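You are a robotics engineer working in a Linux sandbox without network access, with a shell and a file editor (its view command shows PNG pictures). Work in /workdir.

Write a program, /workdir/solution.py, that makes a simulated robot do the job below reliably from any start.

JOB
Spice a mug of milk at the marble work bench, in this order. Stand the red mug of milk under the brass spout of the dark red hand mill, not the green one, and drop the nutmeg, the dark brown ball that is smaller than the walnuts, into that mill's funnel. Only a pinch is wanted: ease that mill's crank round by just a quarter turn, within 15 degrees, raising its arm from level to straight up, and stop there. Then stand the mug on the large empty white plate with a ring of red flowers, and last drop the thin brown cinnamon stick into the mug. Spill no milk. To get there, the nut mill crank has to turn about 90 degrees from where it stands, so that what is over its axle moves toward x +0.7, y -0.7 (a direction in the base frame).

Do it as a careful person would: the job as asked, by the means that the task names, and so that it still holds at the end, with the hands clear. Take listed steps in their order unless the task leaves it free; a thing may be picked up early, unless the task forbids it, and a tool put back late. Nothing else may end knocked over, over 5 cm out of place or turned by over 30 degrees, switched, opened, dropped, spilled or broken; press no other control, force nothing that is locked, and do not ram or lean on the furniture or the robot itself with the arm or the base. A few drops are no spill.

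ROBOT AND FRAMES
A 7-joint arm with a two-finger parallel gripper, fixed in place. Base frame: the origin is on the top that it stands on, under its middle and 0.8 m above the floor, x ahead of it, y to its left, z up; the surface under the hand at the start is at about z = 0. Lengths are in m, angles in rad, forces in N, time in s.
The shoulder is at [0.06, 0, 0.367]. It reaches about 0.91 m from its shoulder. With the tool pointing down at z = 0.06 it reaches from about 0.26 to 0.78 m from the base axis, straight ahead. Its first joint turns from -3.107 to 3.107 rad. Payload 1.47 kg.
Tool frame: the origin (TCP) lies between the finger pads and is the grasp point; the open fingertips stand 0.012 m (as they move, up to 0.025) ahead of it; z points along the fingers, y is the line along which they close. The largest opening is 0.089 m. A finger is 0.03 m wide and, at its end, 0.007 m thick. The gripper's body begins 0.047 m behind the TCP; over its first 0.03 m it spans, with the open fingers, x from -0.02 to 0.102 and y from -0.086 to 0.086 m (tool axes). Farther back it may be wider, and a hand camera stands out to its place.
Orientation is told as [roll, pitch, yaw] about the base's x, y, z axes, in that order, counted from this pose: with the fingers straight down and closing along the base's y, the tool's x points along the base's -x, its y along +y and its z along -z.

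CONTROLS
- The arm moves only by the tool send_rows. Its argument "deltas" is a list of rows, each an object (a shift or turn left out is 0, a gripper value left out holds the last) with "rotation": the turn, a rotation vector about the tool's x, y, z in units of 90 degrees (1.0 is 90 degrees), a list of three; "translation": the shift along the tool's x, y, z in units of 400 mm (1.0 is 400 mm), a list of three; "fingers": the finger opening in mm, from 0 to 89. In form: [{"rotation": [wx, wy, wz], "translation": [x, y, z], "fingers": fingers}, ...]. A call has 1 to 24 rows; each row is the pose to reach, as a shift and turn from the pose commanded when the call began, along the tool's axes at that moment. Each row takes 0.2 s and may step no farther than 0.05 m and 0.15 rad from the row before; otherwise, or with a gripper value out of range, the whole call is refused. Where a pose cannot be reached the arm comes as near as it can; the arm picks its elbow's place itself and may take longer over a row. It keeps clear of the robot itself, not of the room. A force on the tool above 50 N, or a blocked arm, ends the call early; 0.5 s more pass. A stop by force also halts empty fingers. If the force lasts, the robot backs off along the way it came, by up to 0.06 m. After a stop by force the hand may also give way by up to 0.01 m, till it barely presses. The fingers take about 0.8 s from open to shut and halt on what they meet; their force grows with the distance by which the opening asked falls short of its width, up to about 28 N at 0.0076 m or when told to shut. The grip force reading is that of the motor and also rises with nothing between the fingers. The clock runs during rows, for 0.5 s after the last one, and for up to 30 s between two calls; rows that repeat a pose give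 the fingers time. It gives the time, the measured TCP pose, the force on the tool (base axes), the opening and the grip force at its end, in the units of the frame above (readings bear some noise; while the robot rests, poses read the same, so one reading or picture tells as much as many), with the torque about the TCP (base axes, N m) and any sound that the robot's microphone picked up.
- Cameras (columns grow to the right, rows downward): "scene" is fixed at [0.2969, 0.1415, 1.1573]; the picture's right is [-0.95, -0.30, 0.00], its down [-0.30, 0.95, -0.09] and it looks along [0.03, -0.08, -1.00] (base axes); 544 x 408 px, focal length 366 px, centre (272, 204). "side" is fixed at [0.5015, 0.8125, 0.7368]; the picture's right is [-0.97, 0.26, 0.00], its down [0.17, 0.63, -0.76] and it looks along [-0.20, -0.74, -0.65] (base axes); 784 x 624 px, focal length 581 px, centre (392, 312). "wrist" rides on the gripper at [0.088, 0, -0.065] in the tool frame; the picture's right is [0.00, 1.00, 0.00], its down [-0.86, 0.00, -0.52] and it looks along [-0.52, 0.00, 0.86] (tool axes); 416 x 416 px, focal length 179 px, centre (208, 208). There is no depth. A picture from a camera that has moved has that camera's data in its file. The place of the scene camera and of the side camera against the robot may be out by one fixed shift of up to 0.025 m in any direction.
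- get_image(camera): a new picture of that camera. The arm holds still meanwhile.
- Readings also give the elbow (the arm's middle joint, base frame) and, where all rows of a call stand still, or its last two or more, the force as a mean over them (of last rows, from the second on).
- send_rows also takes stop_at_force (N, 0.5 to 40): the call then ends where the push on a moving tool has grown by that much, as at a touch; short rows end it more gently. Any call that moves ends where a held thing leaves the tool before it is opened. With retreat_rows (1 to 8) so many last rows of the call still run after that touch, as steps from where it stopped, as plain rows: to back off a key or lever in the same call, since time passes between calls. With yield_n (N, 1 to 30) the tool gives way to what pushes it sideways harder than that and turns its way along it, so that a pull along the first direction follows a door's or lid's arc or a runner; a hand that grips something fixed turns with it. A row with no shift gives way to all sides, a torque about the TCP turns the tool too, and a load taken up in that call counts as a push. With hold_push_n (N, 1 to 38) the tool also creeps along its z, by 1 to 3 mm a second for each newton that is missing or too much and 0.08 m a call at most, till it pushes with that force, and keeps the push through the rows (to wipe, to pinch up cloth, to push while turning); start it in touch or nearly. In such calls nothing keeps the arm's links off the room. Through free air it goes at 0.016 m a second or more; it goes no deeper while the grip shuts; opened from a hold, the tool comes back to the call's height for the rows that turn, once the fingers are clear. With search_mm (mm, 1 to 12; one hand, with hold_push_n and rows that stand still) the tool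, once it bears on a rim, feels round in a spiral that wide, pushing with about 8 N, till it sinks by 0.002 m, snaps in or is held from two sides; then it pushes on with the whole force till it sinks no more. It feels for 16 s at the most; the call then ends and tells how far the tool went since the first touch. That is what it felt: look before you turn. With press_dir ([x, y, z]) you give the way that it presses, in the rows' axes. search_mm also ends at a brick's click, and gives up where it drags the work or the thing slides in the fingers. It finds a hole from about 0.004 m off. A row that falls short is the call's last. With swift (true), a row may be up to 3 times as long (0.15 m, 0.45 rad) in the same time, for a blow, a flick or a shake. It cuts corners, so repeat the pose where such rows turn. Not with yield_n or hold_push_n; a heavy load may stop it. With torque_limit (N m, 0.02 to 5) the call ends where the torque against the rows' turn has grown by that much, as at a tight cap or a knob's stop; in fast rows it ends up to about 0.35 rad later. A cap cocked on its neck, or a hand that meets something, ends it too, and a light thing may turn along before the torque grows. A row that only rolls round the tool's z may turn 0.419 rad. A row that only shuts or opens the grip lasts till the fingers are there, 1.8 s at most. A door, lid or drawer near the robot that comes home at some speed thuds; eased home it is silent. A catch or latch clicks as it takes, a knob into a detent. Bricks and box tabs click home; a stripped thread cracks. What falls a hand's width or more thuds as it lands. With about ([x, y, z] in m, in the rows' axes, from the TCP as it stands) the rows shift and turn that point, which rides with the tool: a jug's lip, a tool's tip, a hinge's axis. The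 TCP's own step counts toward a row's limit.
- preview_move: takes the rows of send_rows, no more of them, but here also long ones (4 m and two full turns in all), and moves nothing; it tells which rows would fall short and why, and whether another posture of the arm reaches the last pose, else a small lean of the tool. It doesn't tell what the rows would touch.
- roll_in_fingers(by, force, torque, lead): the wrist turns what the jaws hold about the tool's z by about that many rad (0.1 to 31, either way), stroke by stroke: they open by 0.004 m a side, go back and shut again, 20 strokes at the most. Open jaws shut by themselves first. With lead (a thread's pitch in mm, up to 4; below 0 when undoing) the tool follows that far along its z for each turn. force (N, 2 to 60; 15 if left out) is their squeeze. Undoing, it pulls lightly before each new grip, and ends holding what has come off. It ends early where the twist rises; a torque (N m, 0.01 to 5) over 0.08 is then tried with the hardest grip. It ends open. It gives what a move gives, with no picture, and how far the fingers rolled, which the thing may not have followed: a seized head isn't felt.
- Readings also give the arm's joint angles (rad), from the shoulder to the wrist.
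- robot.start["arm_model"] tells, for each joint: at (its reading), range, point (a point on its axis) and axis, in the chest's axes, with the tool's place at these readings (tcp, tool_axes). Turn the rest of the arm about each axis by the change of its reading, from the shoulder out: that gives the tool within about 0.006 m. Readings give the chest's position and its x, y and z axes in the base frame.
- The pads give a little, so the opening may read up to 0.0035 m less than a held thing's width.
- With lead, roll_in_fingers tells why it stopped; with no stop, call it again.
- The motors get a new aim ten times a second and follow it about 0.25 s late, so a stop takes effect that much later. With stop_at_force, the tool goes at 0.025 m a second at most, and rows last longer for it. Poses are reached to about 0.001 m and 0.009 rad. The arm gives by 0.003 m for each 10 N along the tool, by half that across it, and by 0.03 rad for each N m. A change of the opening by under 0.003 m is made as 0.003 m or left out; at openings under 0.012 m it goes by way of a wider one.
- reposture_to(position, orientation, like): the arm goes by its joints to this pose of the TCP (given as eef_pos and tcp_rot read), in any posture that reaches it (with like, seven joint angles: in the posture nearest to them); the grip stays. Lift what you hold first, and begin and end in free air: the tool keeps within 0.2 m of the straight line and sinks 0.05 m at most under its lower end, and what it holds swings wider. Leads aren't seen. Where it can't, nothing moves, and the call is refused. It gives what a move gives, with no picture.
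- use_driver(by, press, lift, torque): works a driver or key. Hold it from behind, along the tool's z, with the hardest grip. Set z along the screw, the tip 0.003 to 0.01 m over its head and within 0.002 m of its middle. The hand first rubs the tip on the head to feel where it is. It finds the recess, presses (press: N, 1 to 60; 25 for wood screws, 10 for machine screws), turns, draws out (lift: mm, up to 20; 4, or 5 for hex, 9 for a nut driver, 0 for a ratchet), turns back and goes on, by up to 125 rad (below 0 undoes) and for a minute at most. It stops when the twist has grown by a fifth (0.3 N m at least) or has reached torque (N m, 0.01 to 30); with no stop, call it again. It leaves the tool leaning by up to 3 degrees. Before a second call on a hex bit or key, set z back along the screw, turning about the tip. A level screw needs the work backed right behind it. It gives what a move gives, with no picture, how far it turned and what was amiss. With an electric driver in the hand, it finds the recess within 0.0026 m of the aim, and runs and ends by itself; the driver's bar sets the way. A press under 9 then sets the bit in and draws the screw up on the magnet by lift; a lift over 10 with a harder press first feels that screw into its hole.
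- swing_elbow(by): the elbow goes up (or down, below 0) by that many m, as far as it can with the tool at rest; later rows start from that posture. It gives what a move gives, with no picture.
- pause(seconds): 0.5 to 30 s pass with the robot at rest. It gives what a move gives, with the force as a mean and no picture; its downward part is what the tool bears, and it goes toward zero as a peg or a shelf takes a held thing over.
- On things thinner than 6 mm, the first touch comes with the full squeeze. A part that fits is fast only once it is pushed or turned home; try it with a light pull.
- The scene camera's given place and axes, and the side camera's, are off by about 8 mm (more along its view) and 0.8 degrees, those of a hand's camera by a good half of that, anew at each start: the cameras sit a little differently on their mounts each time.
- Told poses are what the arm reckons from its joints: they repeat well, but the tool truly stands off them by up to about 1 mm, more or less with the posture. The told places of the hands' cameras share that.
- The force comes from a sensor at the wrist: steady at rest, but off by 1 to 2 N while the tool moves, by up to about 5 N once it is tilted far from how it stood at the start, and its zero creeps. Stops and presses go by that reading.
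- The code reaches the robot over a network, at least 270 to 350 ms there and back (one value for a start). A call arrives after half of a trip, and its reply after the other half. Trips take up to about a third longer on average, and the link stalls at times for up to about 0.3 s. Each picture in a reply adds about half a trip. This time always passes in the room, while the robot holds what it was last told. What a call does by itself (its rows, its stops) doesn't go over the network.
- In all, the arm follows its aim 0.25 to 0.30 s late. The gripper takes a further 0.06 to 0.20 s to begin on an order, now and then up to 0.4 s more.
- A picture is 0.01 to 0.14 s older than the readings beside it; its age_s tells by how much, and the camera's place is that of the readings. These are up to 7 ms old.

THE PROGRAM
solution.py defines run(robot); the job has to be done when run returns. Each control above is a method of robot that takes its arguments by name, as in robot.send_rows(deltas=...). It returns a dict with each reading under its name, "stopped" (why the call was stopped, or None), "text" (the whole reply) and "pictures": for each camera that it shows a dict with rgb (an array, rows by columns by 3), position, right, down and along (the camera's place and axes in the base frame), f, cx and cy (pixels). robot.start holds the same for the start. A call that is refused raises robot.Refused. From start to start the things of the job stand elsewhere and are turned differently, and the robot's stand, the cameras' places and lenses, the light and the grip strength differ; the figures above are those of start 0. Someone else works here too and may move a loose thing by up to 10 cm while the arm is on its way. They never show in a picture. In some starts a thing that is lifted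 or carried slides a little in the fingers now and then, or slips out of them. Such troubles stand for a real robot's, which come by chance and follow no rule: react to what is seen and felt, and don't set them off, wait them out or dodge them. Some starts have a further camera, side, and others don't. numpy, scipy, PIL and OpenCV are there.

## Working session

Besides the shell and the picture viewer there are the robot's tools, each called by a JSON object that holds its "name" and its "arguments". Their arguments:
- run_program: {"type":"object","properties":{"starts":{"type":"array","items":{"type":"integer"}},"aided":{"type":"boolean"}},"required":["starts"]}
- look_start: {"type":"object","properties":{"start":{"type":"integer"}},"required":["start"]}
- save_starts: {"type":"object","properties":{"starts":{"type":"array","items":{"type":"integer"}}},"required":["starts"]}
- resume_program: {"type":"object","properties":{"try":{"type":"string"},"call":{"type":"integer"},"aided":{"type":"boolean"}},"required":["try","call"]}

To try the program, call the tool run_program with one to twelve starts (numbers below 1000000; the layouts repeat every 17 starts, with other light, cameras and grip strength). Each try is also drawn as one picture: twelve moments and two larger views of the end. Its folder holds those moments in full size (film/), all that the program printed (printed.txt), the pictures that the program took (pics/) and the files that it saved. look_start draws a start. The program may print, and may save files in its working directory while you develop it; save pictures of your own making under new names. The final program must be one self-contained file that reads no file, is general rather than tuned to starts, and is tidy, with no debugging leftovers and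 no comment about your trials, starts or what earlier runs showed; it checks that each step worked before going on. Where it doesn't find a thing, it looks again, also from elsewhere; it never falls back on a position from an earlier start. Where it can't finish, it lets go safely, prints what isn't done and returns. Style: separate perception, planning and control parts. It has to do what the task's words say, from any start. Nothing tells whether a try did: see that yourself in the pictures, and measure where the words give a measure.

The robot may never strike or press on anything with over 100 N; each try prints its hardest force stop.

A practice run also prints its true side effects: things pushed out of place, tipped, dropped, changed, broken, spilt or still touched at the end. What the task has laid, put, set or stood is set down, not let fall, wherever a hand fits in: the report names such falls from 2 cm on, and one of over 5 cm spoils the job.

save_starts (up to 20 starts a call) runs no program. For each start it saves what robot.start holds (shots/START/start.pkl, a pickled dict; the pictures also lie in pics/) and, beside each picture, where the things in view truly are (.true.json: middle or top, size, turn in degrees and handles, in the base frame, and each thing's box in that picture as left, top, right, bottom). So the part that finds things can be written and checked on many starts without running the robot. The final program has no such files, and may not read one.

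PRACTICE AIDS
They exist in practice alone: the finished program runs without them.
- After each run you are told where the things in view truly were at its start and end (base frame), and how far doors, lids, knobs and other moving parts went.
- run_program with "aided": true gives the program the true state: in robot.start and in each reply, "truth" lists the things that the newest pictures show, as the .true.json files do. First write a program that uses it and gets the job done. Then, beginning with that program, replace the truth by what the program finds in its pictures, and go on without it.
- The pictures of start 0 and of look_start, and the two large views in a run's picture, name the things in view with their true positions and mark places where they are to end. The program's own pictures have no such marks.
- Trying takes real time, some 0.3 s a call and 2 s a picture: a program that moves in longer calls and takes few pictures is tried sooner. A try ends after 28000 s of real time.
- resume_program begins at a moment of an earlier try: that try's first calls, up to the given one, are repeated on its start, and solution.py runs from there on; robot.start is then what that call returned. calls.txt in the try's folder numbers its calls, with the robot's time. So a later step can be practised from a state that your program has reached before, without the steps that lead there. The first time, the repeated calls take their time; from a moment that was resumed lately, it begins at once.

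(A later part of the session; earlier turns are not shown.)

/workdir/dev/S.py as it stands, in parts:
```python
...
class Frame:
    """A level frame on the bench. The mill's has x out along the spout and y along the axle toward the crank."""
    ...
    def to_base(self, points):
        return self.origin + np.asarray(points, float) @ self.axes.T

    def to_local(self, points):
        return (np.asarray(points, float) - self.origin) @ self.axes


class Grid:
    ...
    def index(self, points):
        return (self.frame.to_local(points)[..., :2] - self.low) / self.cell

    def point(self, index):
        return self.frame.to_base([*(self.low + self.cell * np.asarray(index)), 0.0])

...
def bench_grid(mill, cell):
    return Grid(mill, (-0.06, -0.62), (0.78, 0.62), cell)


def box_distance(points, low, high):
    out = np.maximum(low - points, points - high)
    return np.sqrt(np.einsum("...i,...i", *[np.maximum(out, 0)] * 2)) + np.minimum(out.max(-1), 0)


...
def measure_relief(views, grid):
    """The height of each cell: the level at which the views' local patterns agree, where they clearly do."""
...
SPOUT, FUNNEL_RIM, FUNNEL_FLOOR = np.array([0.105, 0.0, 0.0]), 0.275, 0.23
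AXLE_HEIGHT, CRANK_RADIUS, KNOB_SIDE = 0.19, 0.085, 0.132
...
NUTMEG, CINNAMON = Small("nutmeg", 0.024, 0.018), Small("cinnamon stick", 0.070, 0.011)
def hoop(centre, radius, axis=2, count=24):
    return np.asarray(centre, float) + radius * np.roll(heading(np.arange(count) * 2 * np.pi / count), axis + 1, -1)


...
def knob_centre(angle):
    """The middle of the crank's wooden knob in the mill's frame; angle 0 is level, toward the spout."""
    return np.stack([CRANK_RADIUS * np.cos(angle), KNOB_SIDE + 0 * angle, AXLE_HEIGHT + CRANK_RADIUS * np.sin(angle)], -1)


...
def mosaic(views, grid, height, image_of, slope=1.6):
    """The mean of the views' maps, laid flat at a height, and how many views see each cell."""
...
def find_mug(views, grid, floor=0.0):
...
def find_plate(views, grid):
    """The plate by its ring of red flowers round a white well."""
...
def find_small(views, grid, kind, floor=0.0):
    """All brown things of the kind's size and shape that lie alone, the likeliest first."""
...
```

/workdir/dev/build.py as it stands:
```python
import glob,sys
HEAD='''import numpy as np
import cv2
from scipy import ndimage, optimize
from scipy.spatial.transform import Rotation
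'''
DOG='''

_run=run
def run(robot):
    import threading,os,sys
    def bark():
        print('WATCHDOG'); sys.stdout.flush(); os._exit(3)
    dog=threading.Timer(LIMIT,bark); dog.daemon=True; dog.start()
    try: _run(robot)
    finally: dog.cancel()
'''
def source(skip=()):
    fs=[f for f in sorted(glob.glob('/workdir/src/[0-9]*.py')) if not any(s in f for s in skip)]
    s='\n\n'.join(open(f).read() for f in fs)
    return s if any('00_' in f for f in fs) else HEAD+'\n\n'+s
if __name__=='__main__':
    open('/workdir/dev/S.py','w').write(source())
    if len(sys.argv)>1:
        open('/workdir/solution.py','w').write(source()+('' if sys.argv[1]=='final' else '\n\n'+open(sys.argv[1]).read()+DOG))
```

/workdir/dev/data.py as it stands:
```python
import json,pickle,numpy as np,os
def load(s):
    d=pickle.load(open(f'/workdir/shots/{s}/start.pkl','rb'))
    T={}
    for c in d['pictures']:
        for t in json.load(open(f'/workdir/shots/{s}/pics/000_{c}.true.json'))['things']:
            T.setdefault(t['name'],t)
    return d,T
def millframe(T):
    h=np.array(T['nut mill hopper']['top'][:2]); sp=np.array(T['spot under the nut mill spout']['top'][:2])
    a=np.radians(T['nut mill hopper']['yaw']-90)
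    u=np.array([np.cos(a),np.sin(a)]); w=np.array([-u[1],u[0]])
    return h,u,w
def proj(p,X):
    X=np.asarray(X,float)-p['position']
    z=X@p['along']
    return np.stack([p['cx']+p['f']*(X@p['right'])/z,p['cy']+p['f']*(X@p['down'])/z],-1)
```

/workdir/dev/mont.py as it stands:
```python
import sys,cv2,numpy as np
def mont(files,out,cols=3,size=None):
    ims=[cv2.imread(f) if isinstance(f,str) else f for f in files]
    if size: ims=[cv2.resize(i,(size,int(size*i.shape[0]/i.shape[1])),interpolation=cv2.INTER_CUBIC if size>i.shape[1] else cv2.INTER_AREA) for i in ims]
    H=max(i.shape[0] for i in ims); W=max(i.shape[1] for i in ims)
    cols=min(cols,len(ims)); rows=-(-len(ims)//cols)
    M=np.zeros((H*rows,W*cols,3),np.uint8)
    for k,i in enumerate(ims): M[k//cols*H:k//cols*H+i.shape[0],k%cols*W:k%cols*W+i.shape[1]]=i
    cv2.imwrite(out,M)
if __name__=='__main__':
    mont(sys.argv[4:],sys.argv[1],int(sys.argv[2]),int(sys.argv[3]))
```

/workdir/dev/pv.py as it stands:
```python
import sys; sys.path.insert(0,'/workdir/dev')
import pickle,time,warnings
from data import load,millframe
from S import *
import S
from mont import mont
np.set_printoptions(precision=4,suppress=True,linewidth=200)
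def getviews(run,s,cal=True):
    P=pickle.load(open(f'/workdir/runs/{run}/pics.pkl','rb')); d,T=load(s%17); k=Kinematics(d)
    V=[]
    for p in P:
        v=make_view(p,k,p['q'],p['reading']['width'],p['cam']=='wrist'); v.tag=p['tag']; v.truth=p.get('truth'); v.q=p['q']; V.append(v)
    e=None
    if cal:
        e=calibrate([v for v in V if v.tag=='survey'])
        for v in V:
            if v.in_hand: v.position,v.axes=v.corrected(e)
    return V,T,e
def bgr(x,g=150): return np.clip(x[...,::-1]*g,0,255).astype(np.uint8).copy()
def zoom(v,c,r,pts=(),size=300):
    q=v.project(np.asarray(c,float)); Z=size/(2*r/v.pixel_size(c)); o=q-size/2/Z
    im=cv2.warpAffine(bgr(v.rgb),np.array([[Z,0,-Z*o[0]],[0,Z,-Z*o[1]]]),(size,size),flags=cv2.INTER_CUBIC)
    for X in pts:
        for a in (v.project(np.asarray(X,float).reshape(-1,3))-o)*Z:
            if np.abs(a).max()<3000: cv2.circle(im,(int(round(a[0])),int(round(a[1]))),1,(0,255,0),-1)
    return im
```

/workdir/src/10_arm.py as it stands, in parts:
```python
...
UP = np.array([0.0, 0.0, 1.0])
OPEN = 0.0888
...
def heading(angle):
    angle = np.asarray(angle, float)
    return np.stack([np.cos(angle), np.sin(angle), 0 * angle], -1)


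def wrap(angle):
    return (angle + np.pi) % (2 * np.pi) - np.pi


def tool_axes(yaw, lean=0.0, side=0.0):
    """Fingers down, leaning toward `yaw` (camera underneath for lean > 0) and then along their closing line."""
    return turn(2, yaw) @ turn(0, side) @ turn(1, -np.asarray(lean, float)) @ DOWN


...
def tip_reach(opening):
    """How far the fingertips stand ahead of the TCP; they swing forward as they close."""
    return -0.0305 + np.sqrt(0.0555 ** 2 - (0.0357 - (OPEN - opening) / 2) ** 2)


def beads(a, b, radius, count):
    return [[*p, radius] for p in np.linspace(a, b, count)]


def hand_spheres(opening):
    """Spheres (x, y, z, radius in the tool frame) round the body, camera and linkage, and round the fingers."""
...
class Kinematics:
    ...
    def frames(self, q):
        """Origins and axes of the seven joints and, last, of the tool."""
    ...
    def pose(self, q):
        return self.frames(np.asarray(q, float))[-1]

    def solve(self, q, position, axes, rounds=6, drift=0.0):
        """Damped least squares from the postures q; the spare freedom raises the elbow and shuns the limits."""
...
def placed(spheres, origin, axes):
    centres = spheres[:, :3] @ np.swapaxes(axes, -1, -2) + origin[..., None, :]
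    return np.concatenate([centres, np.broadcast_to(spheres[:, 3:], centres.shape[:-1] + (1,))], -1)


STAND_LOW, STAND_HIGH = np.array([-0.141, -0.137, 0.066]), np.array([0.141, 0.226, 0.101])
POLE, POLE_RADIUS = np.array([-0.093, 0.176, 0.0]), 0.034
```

View /workdir/start0/pics/000_side.png

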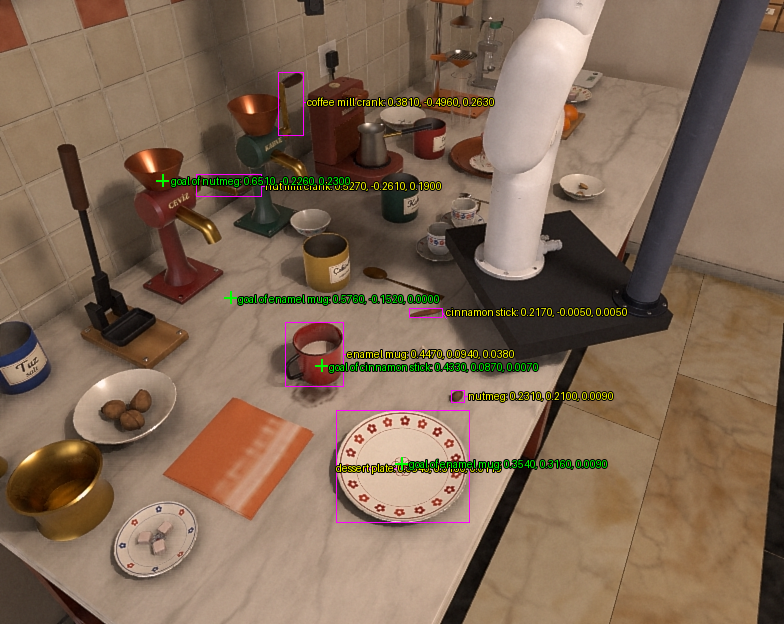

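```bash
cd /workdir; cat > src/30_world.py <<'E'
# ---------------------------------------------------------------- planning: what has to be kept clear of

FAR = 9.0
# Boxes in the mill's frame: the wall, the shelf above it, and the row of tall things on both sides of the mill.
WALL_SIDE = [((-FAR, -FAR, -FAR), (-0.14, FAR, FAR)), ((-FAR, -FAR, 0.61), (0.05, FAR, FAR)),
             ((-FAR, -FAR, -FAR), (0.07, -0.14, 0.40)), ((-FAR, -FAR, -FAR), (0.12, -0.12, 0.12)),
             ((-FAR, 0.22, -FAR), (0.06, FAR, 0.295)), ((-FAR, 0.245, -FAR), (0.12, FAR, 0.18)),
             ((-FAR, 0.33, -FAR), (0.12, FAR, 0.32)), ((-FAR, 0.52, -FAR), (0.30, FAR, 0.35))]
MILL_RODS = [((0, 0, 0), (0, 0, 0.19), 0.022), ((0, -0.03, AXLE_HEIGHT), (0, 0.03, AXLE_HEIGHT), 0.038),
             ((0, 0, AXLE_HEIGHT), (0, 0.085, AXLE_HEIGHT), 0.014), ((0.03, 0, 0.172), (0.098, 0, 0.146), 0.014),
             ((0.098, 0, 0.146), (0.103, 0, 0.134), 0.014)]
# Round things, as rods in the plane of (distance from the axis, height).
FUNNEL_SHAPE = [((0.026, 0.222), (0.049, FUNNEL_RIM), 0.002), ((0, FUNNEL_FLOOR), (0.028, FUNNEL_FLOOR), 0.002)]
MUG_SHAPE = [((0.033, 0), (0.038, 0.073), 0.002), ((0, 0.02), (0.015, 0.02), 0.02)]
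PLATE_SHAPE = [((0, 0.004), (0.06, 0.004), 0.005), ((0.06, 0.006), (0.092, 0.019), 0.004)]
HANDLE_CURVE = [(0.04, 0.062), (0.058, 0.061), (0.066, 0.046), (0.060, 0.026), (0.04, 0.018)]
FOOTPRINT = {"mug": 0.07, "plate": 0.115, NUTMEG: 0.035, CINNAMON: 0.05}


def rods_distance(points, rods):
    out = np.inf
    for a, b, radius in rods:
        offset, along = points - a, np.subtract(b, a)
        offset -= np.clip(offset @ along / (along @ along), 0, 1)[:, None] * along
        out = np.minimum(out, np.sqrt(np.einsum("ij,ij->i", offset, offset)) - radius)
    return out


def round_distance(points, foot, shape):
    offset = points - foot
    return rods_distance(np.column_stack([np.hypot(offset[:, 0], offset[:, 1]), offset[:, 2]]), shape)


class World:
    """The robot's stand, the wall side, the mill, the measured clutter and the loose things of the job."""

    LEVEL = 0.005

    def __init__(self):
        self.mill, self.crank, self.things = None, 0.0, {}
        self.grid = self.relief = self.field = None

    def set_relief(self, grid, relief):
        x, y = grid.local[..., 0], grid.local[..., 1]
        self.grid, self.field = grid, None
        self.relief = np.where((x < 0.17) & (y > -0.11) & (y < 0.09) | (x < 0.14) & (np.abs(y - 0.1) < 0.11), 0, relief)

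    def place(self, name, thing):
        """Note where a loose thing is; from then on it no longer counts as clutter there."""
        self.things[name] = thing
        own = self.grid.near(thing.position, FOOTPRINT[name])
        if name == "mug" and thing.yaw is not None:
            own |= self.grid.near(thing.position + 0.06 * heading(thing.yaw), 0.035)
        if self.relief[own].any():
            self.relief[own], self.field = 0, None

    def distance(self, points, skip=()):
        """The distance of points from the nearest obstacle (0.1 at most), leaving out the named ones."""
        shape, points = points.shape[:-1], points.reshape(-1, 3)
        out = np.minimum(np.hypot(*(points - POLE)[:, :2].T) - POLE_RADIUS, 0.1)
        if "bench" not in skip:
            out = np.minimum(out, points[:, 2])
        if self.mill is None:
            return np.minimum(out, points[:, 2] - 0.40).reshape(shape)
        local = self.mill.to_local(points)

        def lower(where, distances):
            if where.any():
                out[where] = np.minimum(out[where], distances(points[where], local[where]))

        lower(points[:, 2] < 0.21, lambda p, _: box_distance(p, STAND_LOW, STAND_HIGH))
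        lower(points[:, 2] < STAND_LOW[2], lambda p, _: np.hypot(p[:, 0], p[:, 1]) - PEDESTAL_RADIUS)
        lower(points[:, 2] < 0.32, lambda p, _: self._clutter(p))
        for low, high in WALL_SIDE:
            lower(local[:, 0] < high[0] + 0.1, lambda _, p: box_distance(p, np.array(low), np.array(high)))
        lower((np.abs(local) < 0.24 + 0.15 * UP).all(1), lambda _, p: self._mill(p, skip))
        for name, thing in self.things.items():
            lower((np.abs(points - thing.position) < 0.19).all(1), lambda p, _: self._loose(p, name, skip))
        return out.reshape(shape)

    def _mill(self, local, skip):
        knob = knob_centre(np.array(self.crank))
        crank = [((0, 0.09, AXLE_HEIGHT), (knob[0], 0.09, knob[2]), 0.006), (knob - [0, 0.03, 0], knob + [0, 0.025, 0], 0.012)]
        return np.min([rods_distance(local, MILL_RODS + ([] if "crank" in skip else crank)),
                       round_distance(local, np.zeros(3), FUNNEL_SHAPE),
                       box_distance(local, np.array([-0.075, -0.057, -FAR]), np.array([0.039, 0.057, 0.011]))], 0)

    def _loose(self, points, name, skip):
        position, yaw = self.things[name]
        if name == "plate":
            return np.inf if name in skip else round_distance(points, position, PLATE_SHAPE)
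        if name == "mug":
            out = np.inf if name in skip else round_distance(points, position, MUG_SHAPE)
            if "handle" in skip:
                return out
            if yaw is None:
                return np.minimum(out, round_distance(points, position, [((0.055, 0.03), (0.055, 0.055), 0.012)]))
            curve = [position + r * heading(yaw) + z * UP for r, z in HANDLE_CURVE]
            return np.minimum(out, rods_distance(points, [(a, b, 0.007) for a, b in zip(curve, curve[1:])]))
        half = (name.length - name.width) / 2 * heading(yaw)
        return np.inf if name in skip else rods_distance(points, [(position - half, position + half, name.width / 2)])

    def _clutter(self, points):
        if self.relief is None:
            return points[:, 2] - 0.2
        if self.field is None:
            heights = self.LEVEL * np.arange(56, dtype=np.float32)[:, None, None]
            squares = np.full((len(heights),) + self.grid.shape, 0.01, np.float32)
            for top in np.arange(0.01, self.relief.max() + 0.009, 0.01, dtype=np.float32):
                flat = cv2.distanceTransform(np.uint8(self.relief < top - 0.009), cv2.DIST_L2, 5) * self.grid.cell
                np.minimum(squares, np.minimum(flat, 1) ** 2 + np.maximum(heights - top, 0) ** 2, out=squares)
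            self.field = np.sqrt(squares) - 0.001
        cells = np.column_stack([points[:, 2] / self.LEVEL, self.grid.index(points)])
        inside = np.clip(np.round(cells).astype(int), 0, np.array(self.field.shape) - 1)
        beyond = np.linalg.norm((cells - inside)[:, 1:], axis=1) * self.grid.cell
        return np.maximum(self.field[tuple(inside.T)], np.where(beyond > 0.01, beyond, -1))
E
cat > src/32_planner.py <<'E'
# ---------------------------------------------------------------- planning: postures and ways

Leg = namedtuple("Leg", "positions axes hand skip")
Plan = namedtuple("Plan", "cost choice legs postures")
NO_LOAD = np.zeros((0, 4))
JOINT_WEIGHTS = np.array([1.0, 1.0, 0.8, 0.8, 0.6, 0.6, 0.4])


def hand_shape(opening, load=NO_LOAD):
    """The hand's spheres with their safety margins, and those of what it holds."""
    body, fingers = hand_spheres(opening)
    return np.vstack([body + [0, 0, 0, 0.005], fingers + [0, 0, 0, 0.002], load])


def choices(*values):
    return np.array(list(itertools.product(*values)), float)


def make_leg(positions, axes, hand, skip=()):
    """A stretch of poses for each of many choices: positions (choices, poses, 3) and axes to match."""
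    axes = axes[:, None] if axes.ndim == 3 else axes
    return Leg(positions, np.broadcast_to(axes, positions.shape + (3,)), hand, ("bench",) + tuple(skip))


def between(a, b, count):
    return a[:, None] + (b - a)[:, None] * np.linspace(0, 1, count)[:, None]


class Planner:
    """Finds which of many candidate movements the arm can make with room to spare, and free ways between postures."""

    def __init__(self, kinematics, world):
        self.kinematics, self.world, self.random = kinematics, world, np.random.default_rng(0)
        self.low, self.high = kinematics.low + 0.12, np.minimum(kinematics.high - 0.12, [9, 9, 9, 2.85, 9, 9, 9])

    def gap(self, spheres, skip=()):
        return (self.world.distance(spheres[..., :3], skip) - spheres[..., 3]).min(-1)

    def arm_gap(self, q, hand):
        """The room between the arm's links and the world, and between the arm and itself."""
        links = self.kinematics.spheres(q, hand[hand[:, 3] > 0.01])
        out = self.gap(np.concatenate(links[1:6], -2)) - 0.01
        for inner, outer in ((links[:2], links[4:]), (links[2:4], links[6:])):
            a, b = np.concatenate(inner, -2)[..., :, None, :], np.concatenate(outer, -2)[..., None, :, :]
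            apart = np.sqrt(sum((a[..., i] - b[..., i]) ** 2 for i in range(3))) - a[..., 3] - b[..., 3]
            out = np.minimum(out, apart.min((-1, -2)) - 0.004)
        return out

    def search(self, now, script, candidates, costs, starts=None, enough=8, rounds=8):
        """Plans for the candidates that can be followed, cheapest first.

        `script` turns candidates into legs. The first pose is reached in a posture of the planner's choice
        (or in the one from `starts`), and the rest as the robot's rows would move on from there.
        """
        order, plans = np.argsort(costs), []
        for chunk in [order[i:i + 200] for i in range(0, min(len(order), 3000), 200)]:
            legs = script(candidates[chunk])
            room = np.min([self.gap(placed(l.hand, l.positions, l.axes), l.skip).min(1) for l in legs], 0)
            extra = costs[chunk] + 60 * np.maximum(0.02 - room, 0)
            free = np.flatnonzero(room > 0)
            free = free[np.argsort(extra[free])]
            for some in [free[i:i + 60] for i in range(0, len(free), 60)]:
                if starts is None:
                    some, q = self._first_postures(now, some, legs[0])
                else:
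                    q = starts[chunk[some]]
                for k, cost, postures in self._followed(q, some, legs):
                    cost += extra[k] + (np.linalg.norm((postures[0] - now) * JOINT_WEIGHTS) if starts is None else 0)
                    own = [Leg(l.positions[k], l.axes[k], l.hand, l.skip) for l in legs]
                    plans.append(Plan(cost, candidates[chunk[k]], own, postures))
                rounds -= 1
                if len(plans) >= enough or not rounds:
                    return sorted(plans, key=lambda plan: plan.cost)
        return sorted(plans, key=lambda plan: plan.cost)

    def _first_postures(self, now, some, leg):
        seeds = max(8, 240 // len(some))
        position, axes = leg.positions[some, :1], leg.axes[some, :1]
        offset = position - self.kinematics.shoulder
        q = self.random.uniform([-0.7, -0.4, -0.8, 1.0, -2.6, -0.6, -2.8], [0.7, 0.9, 0.8, 2.6, 2.6, 2.8, 2.8], (len(some), seeds, 7))
        q[..., 0] = wrap(q[..., 0] + np.arctan2(offset[..., 1], offset[..., 0]))
        q[:, 0], q[:, 1, 1:], q[:, 2, 1:6] = now, now[1:], [0.2, 0.0, 1.8, 0.0, 1.6]
        q, reached = self.kinematics.solve(q, position, axes, 22, 0.06)
        rounded = np.column_stack([np.repeat(some, seeds), np.round(q.reshape(-1, 7) / 0.5)])[reached.ravel()]
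        distinct = np.unique(rounded, axis=0, return_index=True)[1]
        return rounded[distinct, 0].astype(int), q[reached][distinct]

    def _followed(self, q, some, legs):
        """(candidate, cost, postures) for those of the postures q from which the legs can be followed."""
        path, cost = q[:, None], np.zeros(len(q))
        low, high = np.minimum(self.low, self.kinematics.low + 0.06), self.high + 0.04
        room = np.full(len(q), np.inf)
        for leg in legs:
            if not len(some):
                return []
            fine, first = np.ones(len(some), bool), path.shape[1]
            for k in range(leg.positions.shape[1]):
                q, reached = self.kinematics.solve(path[:, -1], leg.positions[some, k], leg.axes[some, k], 3)
                fine &= reached & (np.abs(q - path[:, -1]).max(1) < 0.45) & ((q > low) & (q < high)).all(1)
                path = np.concatenate([path, q[:, None]], 1)
            path, some, room = path[fine], some[fine], room[fine]
            if len(some):
                room = np.minimum(room, self.arm_gap(path[:, first:], leg.hand).min(1))
            path, some, room = path[room > 0], some[room > 0], room[room > 0]
        if not len(some):
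            return []
        squeeze = np.maximum(self.low + 0.3 - path, 0) + np.maximum(path - self.high + 0.3, 0)
        elbow = self.kinematics.frames(path)[3][0][..., 2].min(1)
        steps = np.abs(np.diff(path, axis=1)).max(2)
        cost = (8 * squeeze.max(1).sum(1) + 40 * np.maximum(0.035 - room, 0) + 8 * np.maximum(0.5 - elbow, 0)
                + 0.2 * steps.sum(1) + 8 * np.maximum(steps.max(1) - 0.2, 0))
        return zip(some, cost, path[:, 1:])

    def room(self, q, hand):
        return np.minimum(self.arm_gap(q, hand) + 0.015, self.gap(placed(hand, *self.kinematics.pose(q))))

    def route(self, start, goal, hand):
        """Postures to pass on a free way, straight in the joints from each to the next; None if there is none."""
        ends = np.array([start, goal])
        tight = np.minimum(self.room(ends, hand) - 0.003, 0.03)

        def free(a, b):
            q = np.linspace(a, b, 2 + int(np.abs(a - b).max() / 0.04))
            wanted = (tight + 0.05 * np.abs(q[:, None] - ends).max(2)).min(1)
            return (self.room(q, hand) > np.minimum(wanted, 0.03)).all()

        if free(start, goal):
            return [goal]
        position, axes = self.kinematics.pose(ends)
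        shifts = np.array([[h * UP - back * axes[i][:, 2] for i in (0, 1)] for h in (0.04, 0.1, 0.18, 0.28) for back in (0, 0.06)])
        raised, reached = self.kinematics.solve(np.broadcast_to(ends, (len(shifts), 2, 7)), position + shifts, axes, 10)
        for count, spread in ((150, 0.35), (400, 0.8)):
            anchors = np.vstack([ends, raised[reached]])
            a, b = anchors[self.random.integers(len(anchors), size=(2, count))]
            nodes = a + (b - a) * self.random.random((count, 1)) + self.random.normal(0, spread, (count, 7))
            nodes = np.clip(np.vstack([anchors[2:], nodes]), self.low, self.high)
            nodes = np.vstack([ends, nodes[self.room(nodes, hand) > 0.03]])
            way = self._lazy_search(nodes, free)
            if way:
                return way
        return None

    @staticmethod
    def _lazy_search(nodes, free):
        lengths = cdist(nodes * JOINT_WEIGHTS, nodes * JOINT_WEIGHTS)
        lengths, checked = lengths + 0.1 * lengths ** 2 + 0.3, set()
        lengths[0, 1] = lengths[1, 0] = 0
        for _ in range(150):
            before = csgraph.dijkstra(sparse.csr_matrix(lengths), indices=1, return_predecessors=True)[1]
            way = [0]
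            for _ in nodes:
                if before[way[-1]] >= 0:
                    way.append(before[way[-1]])
            if way[-1] != 1:
                return None
            for edge in zip(way, way[1:]):
                if edge not in checked and not free(*nodes[list(edge)]):
                    lengths[edge] = lengths[edge[::-1]] = 0
                    break
                checked.add(edge)
            else:
                return list(nodes[way[1:]])
        return None

    def pieces(self, start, goal):
        """A straight way in the joints, cut so that the tool goes nearly straight, and never dips, in each piece."""
        for count in range(1, 9):
            stops = np.linspace(start, goal, count + 1)
            way = self.kinematics.pose(np.linspace(stops[:-1], stops[1:], 12))[0]
            strays = max(rods_distance(w, [(w[0], w[-1] + 1e-6, 0)]).max() for w in np.swapaxes(way, 0, 1))
            if strays < 0.12 and (way[..., 2].min(0) > np.minimum(way[0, :, 2], way[-1, :, 2]) - 0.025).all():
                break
        return stops[1:]
E
cat > src/34_moves.py <<'E'
# ---------------------------------------------------------------- planning: the movements of the job

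YAWS = np.arange(24) * np.pi / 12
MUG_LEANS, MUG_GRIP_HEIGHT, MUG_GRIP_BACK, MUG_ENTRY_LIFT = (0.78, -1.2, 0.66, -1.4), 0.056, 0.005, 0.014
CRANK_OPENING = 0.05
Held = namedtuple("Held", "kind centre axis")


def bearing(planner, points):
    offset = points - planner.kinematics.shoulder
    return np.arctan2(offset[..., 1], offset[..., 0])


def plan_look(planner, now, camera, target, distance, tilts=(0.15, 0.45), yaw=None, load=NO_LOAD):
    """Poses from which the hand camera (its place and direction in the tool frame) has a clear sight of a target."""
    place, along = camera
    sight = np.array(beads(place + 0.06 * along, place + (distance - 0.07) * along, 0.012, 10))
    hand = hand_shape(OPEN, load) + [0, 0, 0, 0.025]

    def script(c):
        axes = tool_axes(c[:, 0], c[:, 1] - np.arctan2(-along[0], along[2]))
        position = (target - axes @ (place + distance * along))[:, None]
        return [make_leg(position, axes, hand), make_leg(position, axes, sight, ("mug", "handle", "plate", "crank", NUTMEG, CINNAMON))]

    candidates = choices(YAWS, tilts)
    costs = 0.8 * candidates[:, 1] + (0 if yaw is None else 2.5 * np.abs(wrap(candidates[:, 0] - yaw)))
    return planner.search(now, script, candidates, costs)


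def survey_aims(planner, mill, now, rows=(0.24, 0.56)):
    """Spots that cover the bench in front of the mill, in one sweep round the robot that starts on the nearer side."""
    aims = mill.to_base([(u, w + 0.05 * (-1) ** i, 0) for i, u in enumerate(rows) for w in (-0.33, -0.11, 0.11, 0.33)])
    angles, offset = bearing(planner, aims), aims - planner.kinematics.shoulder
    reach = np.clip(np.hypot(offset[:, 0], offset[:, 1]), 0.27, 0.65)
    aims = (planner.kinematics.shoulder * [1, 1, 0] + reach[:, None] * heading(angles))[np.argsort(angles)]
    here = bearing(planner, planner.kinematics.pose(now)[0])
    return aims if here - angles.min() < angles.max() - here else aims[::-1]


def mug_grip(foot, yaw):
    return foot + MUG_GRIP_HEIGHT * UP - MUG_GRIP_BACK * heading(yaw)


def mug_load(lean):
    """Spheres in the tool frame round the held mug, wherever its handle may point."""
    rings = ((0.012, 0.026, 0.014), (0.036, 0.056, 0.017), (0.054, 0.056, 0.017), (0.066, 0.029, 0.013))
    spheres = np.array([[*p, size] for z, radius, size in rings for p in hoop([0, 0, z], radius, 2, 12)])
    spheres[:, :3] = (spheres[:, :3] - mug_grip(np.zeros(3), 0.0)) @ tool_axes(0.0, lean)
    return spheres


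def under_spout(world, foot):
    return np.linalg.norm((foot - world.mill.to_base(SPOUT))[..., :2], axis=-1) < 0.075


def mug_approach(foot, yaw, lean, skip):
    axes, grip = tool_axes(yaw, lean), mug_grip(foot, yaw)
    return make_leg(between(grip - 0.09 * axes[..., 2] + 0.004 * UP, grip, 4), axes, hand_shape(OPEN), skip)


def plan_mug_grasp(planner, now, mug, goal, leans=MUG_LEANS):
    """Ways to take the mug by its sides from which it can be carried upright to the goal. Their choice is (yaw, lean)."""
    for lean in leans:
        candidates = choices(YAWS, [lean])
        clear = np.abs(np.cos(candidates[:, 0] - mug.yaw))
        candidates, clear = candidates[clear > 0.6], clear[clear > 0.6]
        grasps = planner.search(now, lambda c: [mug_approach(mug.position, c[:, 0], lean, ["mug"])], candidates,
                                4 * np.maximum(0.8 - clear, 0))[:40]
        carries = plan_mug_carry(planner, np.array([g.postures[-1] for g in grasps]), [g.cost for g in grasps],
                                 lean, mug.position[2], goal) if grasps else []
        if carries:
            return [grasps[i] for i in dict.fromkeys(int(c.choice[0]) for c in carries)]
    return []


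def plan_mug_carry(planner, postures, costs, lean, floor, goal):
    """Low, level ways for the held mug. Legs: out and up, across, down to the goal, and the empty hand's way back."""
    loaded, skip = hand_shape(0.076, mug_load(lean)), ("mug", "handle")
    position, axes = planner.kinematics.pose(postures)
    yaws = np.arctan2(-axes[:, 0, 1], axes[:, 1, 1])
    slide_out = 0.09 * under_spout(planner.world, position)
    slide_in = 0.09 * under_spout(planner.world, goal)
    centre = planner.kinematics.shoulder * [1, 1, 0]

    def arrival(yaw):
        grip, axes = mug_grip(goal, yaw), tool_axes(yaw, lean)
        over = grip + MUG_ENTRY_LIFT * UP
        back = mug_approach(goal, yaw, lean, skip)
        return [make_leg(between(over - slide_in * heading(yaw), over, 4), axes, loaded, skip + ("plate",)),
                back._replace(positions=back.positions[:, ::-1])]

    ends = {}
    for plan in planner.search(postures[0], lambda c: arrival(c[:, 0]), choices(YAWS), np.zeros(len(YAWS))):
        ends.setdefault(plan.choice[0], plan.cost - np.linalg.norm((plan.postures[0] - postures[0]) * JOINT_WEIGHTS))

    def script(c):
        i, (yaw, lift, bulge, laps) = c[:, 0].astype(int), c[:, 1:].T
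        level, share = (MUG_GRIP_HEIGHT + max(floor, goal[2]) + lift)[:, None] * UP, np.linspace(0, 1, 22)
        raised = position[i] + np.maximum(floor + MUG_GRIP_HEIGHT + MUG_ENTRY_LIFT - position[i, 2:], 0) * UP
        out = raised - slide_out[i, None] * heading(yaws[i])
        down = arrival(yaw)
        a, b = out * [1, 1, 0] - centre, down[0].positions[:, 0] * [1, 1, 0] - centre
        first, last = np.arctan2(a[:, 1], a[:, 0]), np.arctan2(b[:, 1], b[:, 0])
        sweep = wrap(last - first) - 2 * np.pi * laps * np.sign(wrap(last - first))
        near, far = np.linalg.norm(a, axis=1, keepdims=True), np.linalg.norm(b, axis=1, keepdims=True)
        radius = near + (far - near) * share + bulge[:, None] * np.sqrt(np.sin(np.pi * share).clip(0) * np.sin(np.pi * share) ** 0.5)
        across = centre + level[:, None] + radius[..., None] * heading(first[:, None] + sweep[:, None] * share)
        swing = sweep + wrap(yaw - last) - wrap(yaws[i] - first)
        leave = np.concatenate([between(raised, out, 4), between(out, across[:, 0], 4)[:, 1:]], 1)
        lower = np.concatenate([between(across[:, -1], down[0].positions[:, 0], 4), down[0].positions[:, 1:]], 1)
        return [make_leg(leave, tool_axes(yaws[i], lean), loaded, skip + ("plate",)),
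                make_leg(across, tool_axes(yaws[i, None] + swing[:, None] * share, lean), loaded, skip),
                make_leg(lower, tool_axes(yaw, lean), loaded, skip + ("plate",)), down[1]]

    if not ends:
        return []
    laps = (0, 1) if np.abs(wrap(bearing(planner, goal) - bearing(planner, position))).max() > 2 else (0,)
    candidates = choices(range(len(postures)), ends, (0.036, 0.06, 0.1, 0.14), (0, 0.05, -0.05, 0.12), laps)
    i = candidates[:, 0].astype(int)
    twist = wrap(candidates[:, 1] - bearing(planner, goal)) - wrap(yaws - bearing(planner, position))[i]
    costs = (np.array(costs)[i] + [ends[yaw] for yaw in candidates[:, 1]] + 0.5 * np.abs(twist) + 20 * candidates[:, 2]
             + 5 * np.abs(candidates[:, 3]) + planner.random.uniform(0, 0.8, len(i)))
    return planner.search(postures[0], script, candidates, costs, postures[i], rounds=12)


def pick_opening(kind):
    return kind.width + 0.032


def pick_pose(kind, thing, axes):
    """The TCP's place at which the pads straddle a small thing with their lowest corner just above what it lies on."""
    reach, half = tip_reach(kind.width), pick_opening(kind) / 2 + 0.007
    corner = 0.015 * np.abs(axes[..., 2, 0]) + half * np.abs(axes[..., 2, 1])
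    tips = thing.position[2] - kind.width / 2 + 0.0018 + corner
    beyond = (thing.position[2] - tips) / -axes[..., 2, 2]
    return thing.position + ((beyond - reach)[..., None]) * axes[..., 2]


def plan_pick(planner, now, kind, thing):
    """Ways to pinch a small thing across its width. The leg runs from a pose with a good sight of it down to it."""
    def script(c):
        axes = tool_axes(thing.yaw + c[:, 0] + c[:, 1], c[:, 2], c[:, 3])
        grip = pick_pose(kind, thing, axes)
        way = between(grip - 0.10 * axes[..., 2], grip, 5)
        return [make_leg(way[:, :1], axes, hand_shape(OPEN)), make_leg(way, axes, hand_shape(pick_opening(kind)), [kind])]

    roundish = kind.length < 2 * kind.width
    askew = np.arange(-5, 7) * np.pi / 12 if roundish else (0, 0.2, -0.2, 0.4, -0.4, 0.55, -0.55)
    candidates = choices((0, np.pi), askew, (0, 0.15, -0.15, 0.3, -0.3, 0.45, -0.45), (0, 0.08, -0.08))
    costs = np.abs(candidates[:, 1:]) @ [1.2 if roundish else 4.0, 5.0, 12.0]
    return planner.search(now, script, candidates, costs)


def small_load(held):
    half = (held.kind.length - held.kind.width) / 2 * held.axis
    return np.array(beads(held.centre - half, held.centre + half, held.kind.width / 2 + 0.002, 7))


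def plan_drop(planner, now, held, spot, steep):
    """Ways to lower the held thing to a spot in the mouth of a vessel, if `steep` with one end well down."""
    def script(c):
        axes = tool_axes(c[:, 0], c[:, 1])
        position = spot - axes @ held.centre
        way = between(position + 0.075 * UP - 0.02 * axes[..., 2], position, 4)
        return [make_leg(way, axes, hand_shape(held.kind.width, small_load(held))),
                make_leg(way[:, ::-1], axes, hand_shape(held.kind.width + 0.016))]

    candidates = choices(YAWS, np.arange(-1.35, 1.1, 0.15) if steep else (0, 0.25, -0.25, 0.5, -0.5))
    slope = np.abs((tool_axes(*candidates.T) @ held.axis)[:, 2])
    usable = slope > 0.7 if steep else slope <= 1
    costs = 0.7 * np.abs(candidates[:, 1]) + (6 * np.abs(slope - 0.83) + 0.7 * (candidates[:, 1] > 0) if steep else 0)
    return planner.search(now, script, candidates[usable], costs[usable])


def plan_crank(planner, now, mill, start, end):
    """Ways to pinch the crank's knob and lead it along its circle. Legs: in, round, and out."""
    angles = np.linspace(start, end, 13)

    def script(c):
        side, skew, first, last = c.T[..., None]
        rise = angles + first + (last - first) * angles / (np.pi / 2)
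        along = -np.stack([np.cos(rise) * np.cos(skew), np.sin(skew) + 0 * rise, np.sin(rise) * np.cos(skew)], -1)
        closing = side[..., None] * np.stack([np.sin(rise), 0 * rise, -np.cos(rise)], -1)
        axes = mill.axes @ np.stack([np.cross(closing, along), closing, along], -1)
        way = mill.to_base(knob_centre(angles) + [0, 0.003, 0] - 0.008 * along)
        ends = [between(way[:, k] - 0.085 * axes[:, k, :, 2], way[:, k], 4) for k in (0, -1)]
        return [make_leg(ends[0], axes[:, 0], hand_shape(CRANK_OPENING), ["crank"]), make_leg(way, axes, hand_shape(0.022), ["crank"]),
                make_leg(ends[1][:, ::-1], axes[:, -1], hand_shape(CRANK_OPENING), ["crank"])]

    candidates = choices((1, -1), (0, 0.2, -0.1), (0.5, 0.3, 0.7, 0.9), (-0.13, -0.35, -0.55, 0.1))
    return planner.search(now, script, candidates, np.abs(candidates[:, 1:] - [0, 0.5, -0.13]) @ [4.0, 2.0, 2.0])
E
sed -i 's/^POLE, POLE_RADIUS = np.array(\[-0.093, 0.176, 0.0\]), 0.034/POLE, POLE_RADIUS, PEDESTAL_RADIUS = np.array([-0.093, 0.176, 0.0]), 0.034, 0.11/' src/10_arm.py
python3 dev/build.py
cat > /tmp/rel.py <<'E'
import sys; sys.path.insert(0,'/workdir/dev')
from pv import *
ims=[]
for s in (0,15):
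    V,T,e=getviews(f'005_start{s}',s); h,u,w=millframe(T); mill=Frame(h,np.arctan2(u[1],u[0])); Sv=V[:8]
    g=bench_grid(mill,0.003); H=measure_relief(Sv,g); W=World(); W.mill=mill; W.set_relief(g,H)
    W.place('mug',find_mug(Sv,g)); W.place('plate',find_plate(Sv,g))
    for kind in (NUTMEG,CINNAMON): W.place(kind,find_small(Sv,bench_grid(mill,0.0015),kind)[0])
    np.save(f'/workdir/dev/relief{s}.npy',W.relief)
    ims+= [bgr(mosaic(Sv,g,0,lambda v:v.rgb[...,1])[0][...,None].repeat(3,2)),cv2.applyColorMap(np.uint8(np.clip(W.relief/0.15,0,1)*255),cv2.COLORMAP_JET)]
cv2.imwrite('/workdir/v/m.png',cv2.resize(np.vstack([np.hstack(ims[:2]),np.hstack(ims[2:])]),None,fx=1.5,fy=1.5))
E
timeout 200 python3 /tmp/rel.py
```

```text
(no output)
```

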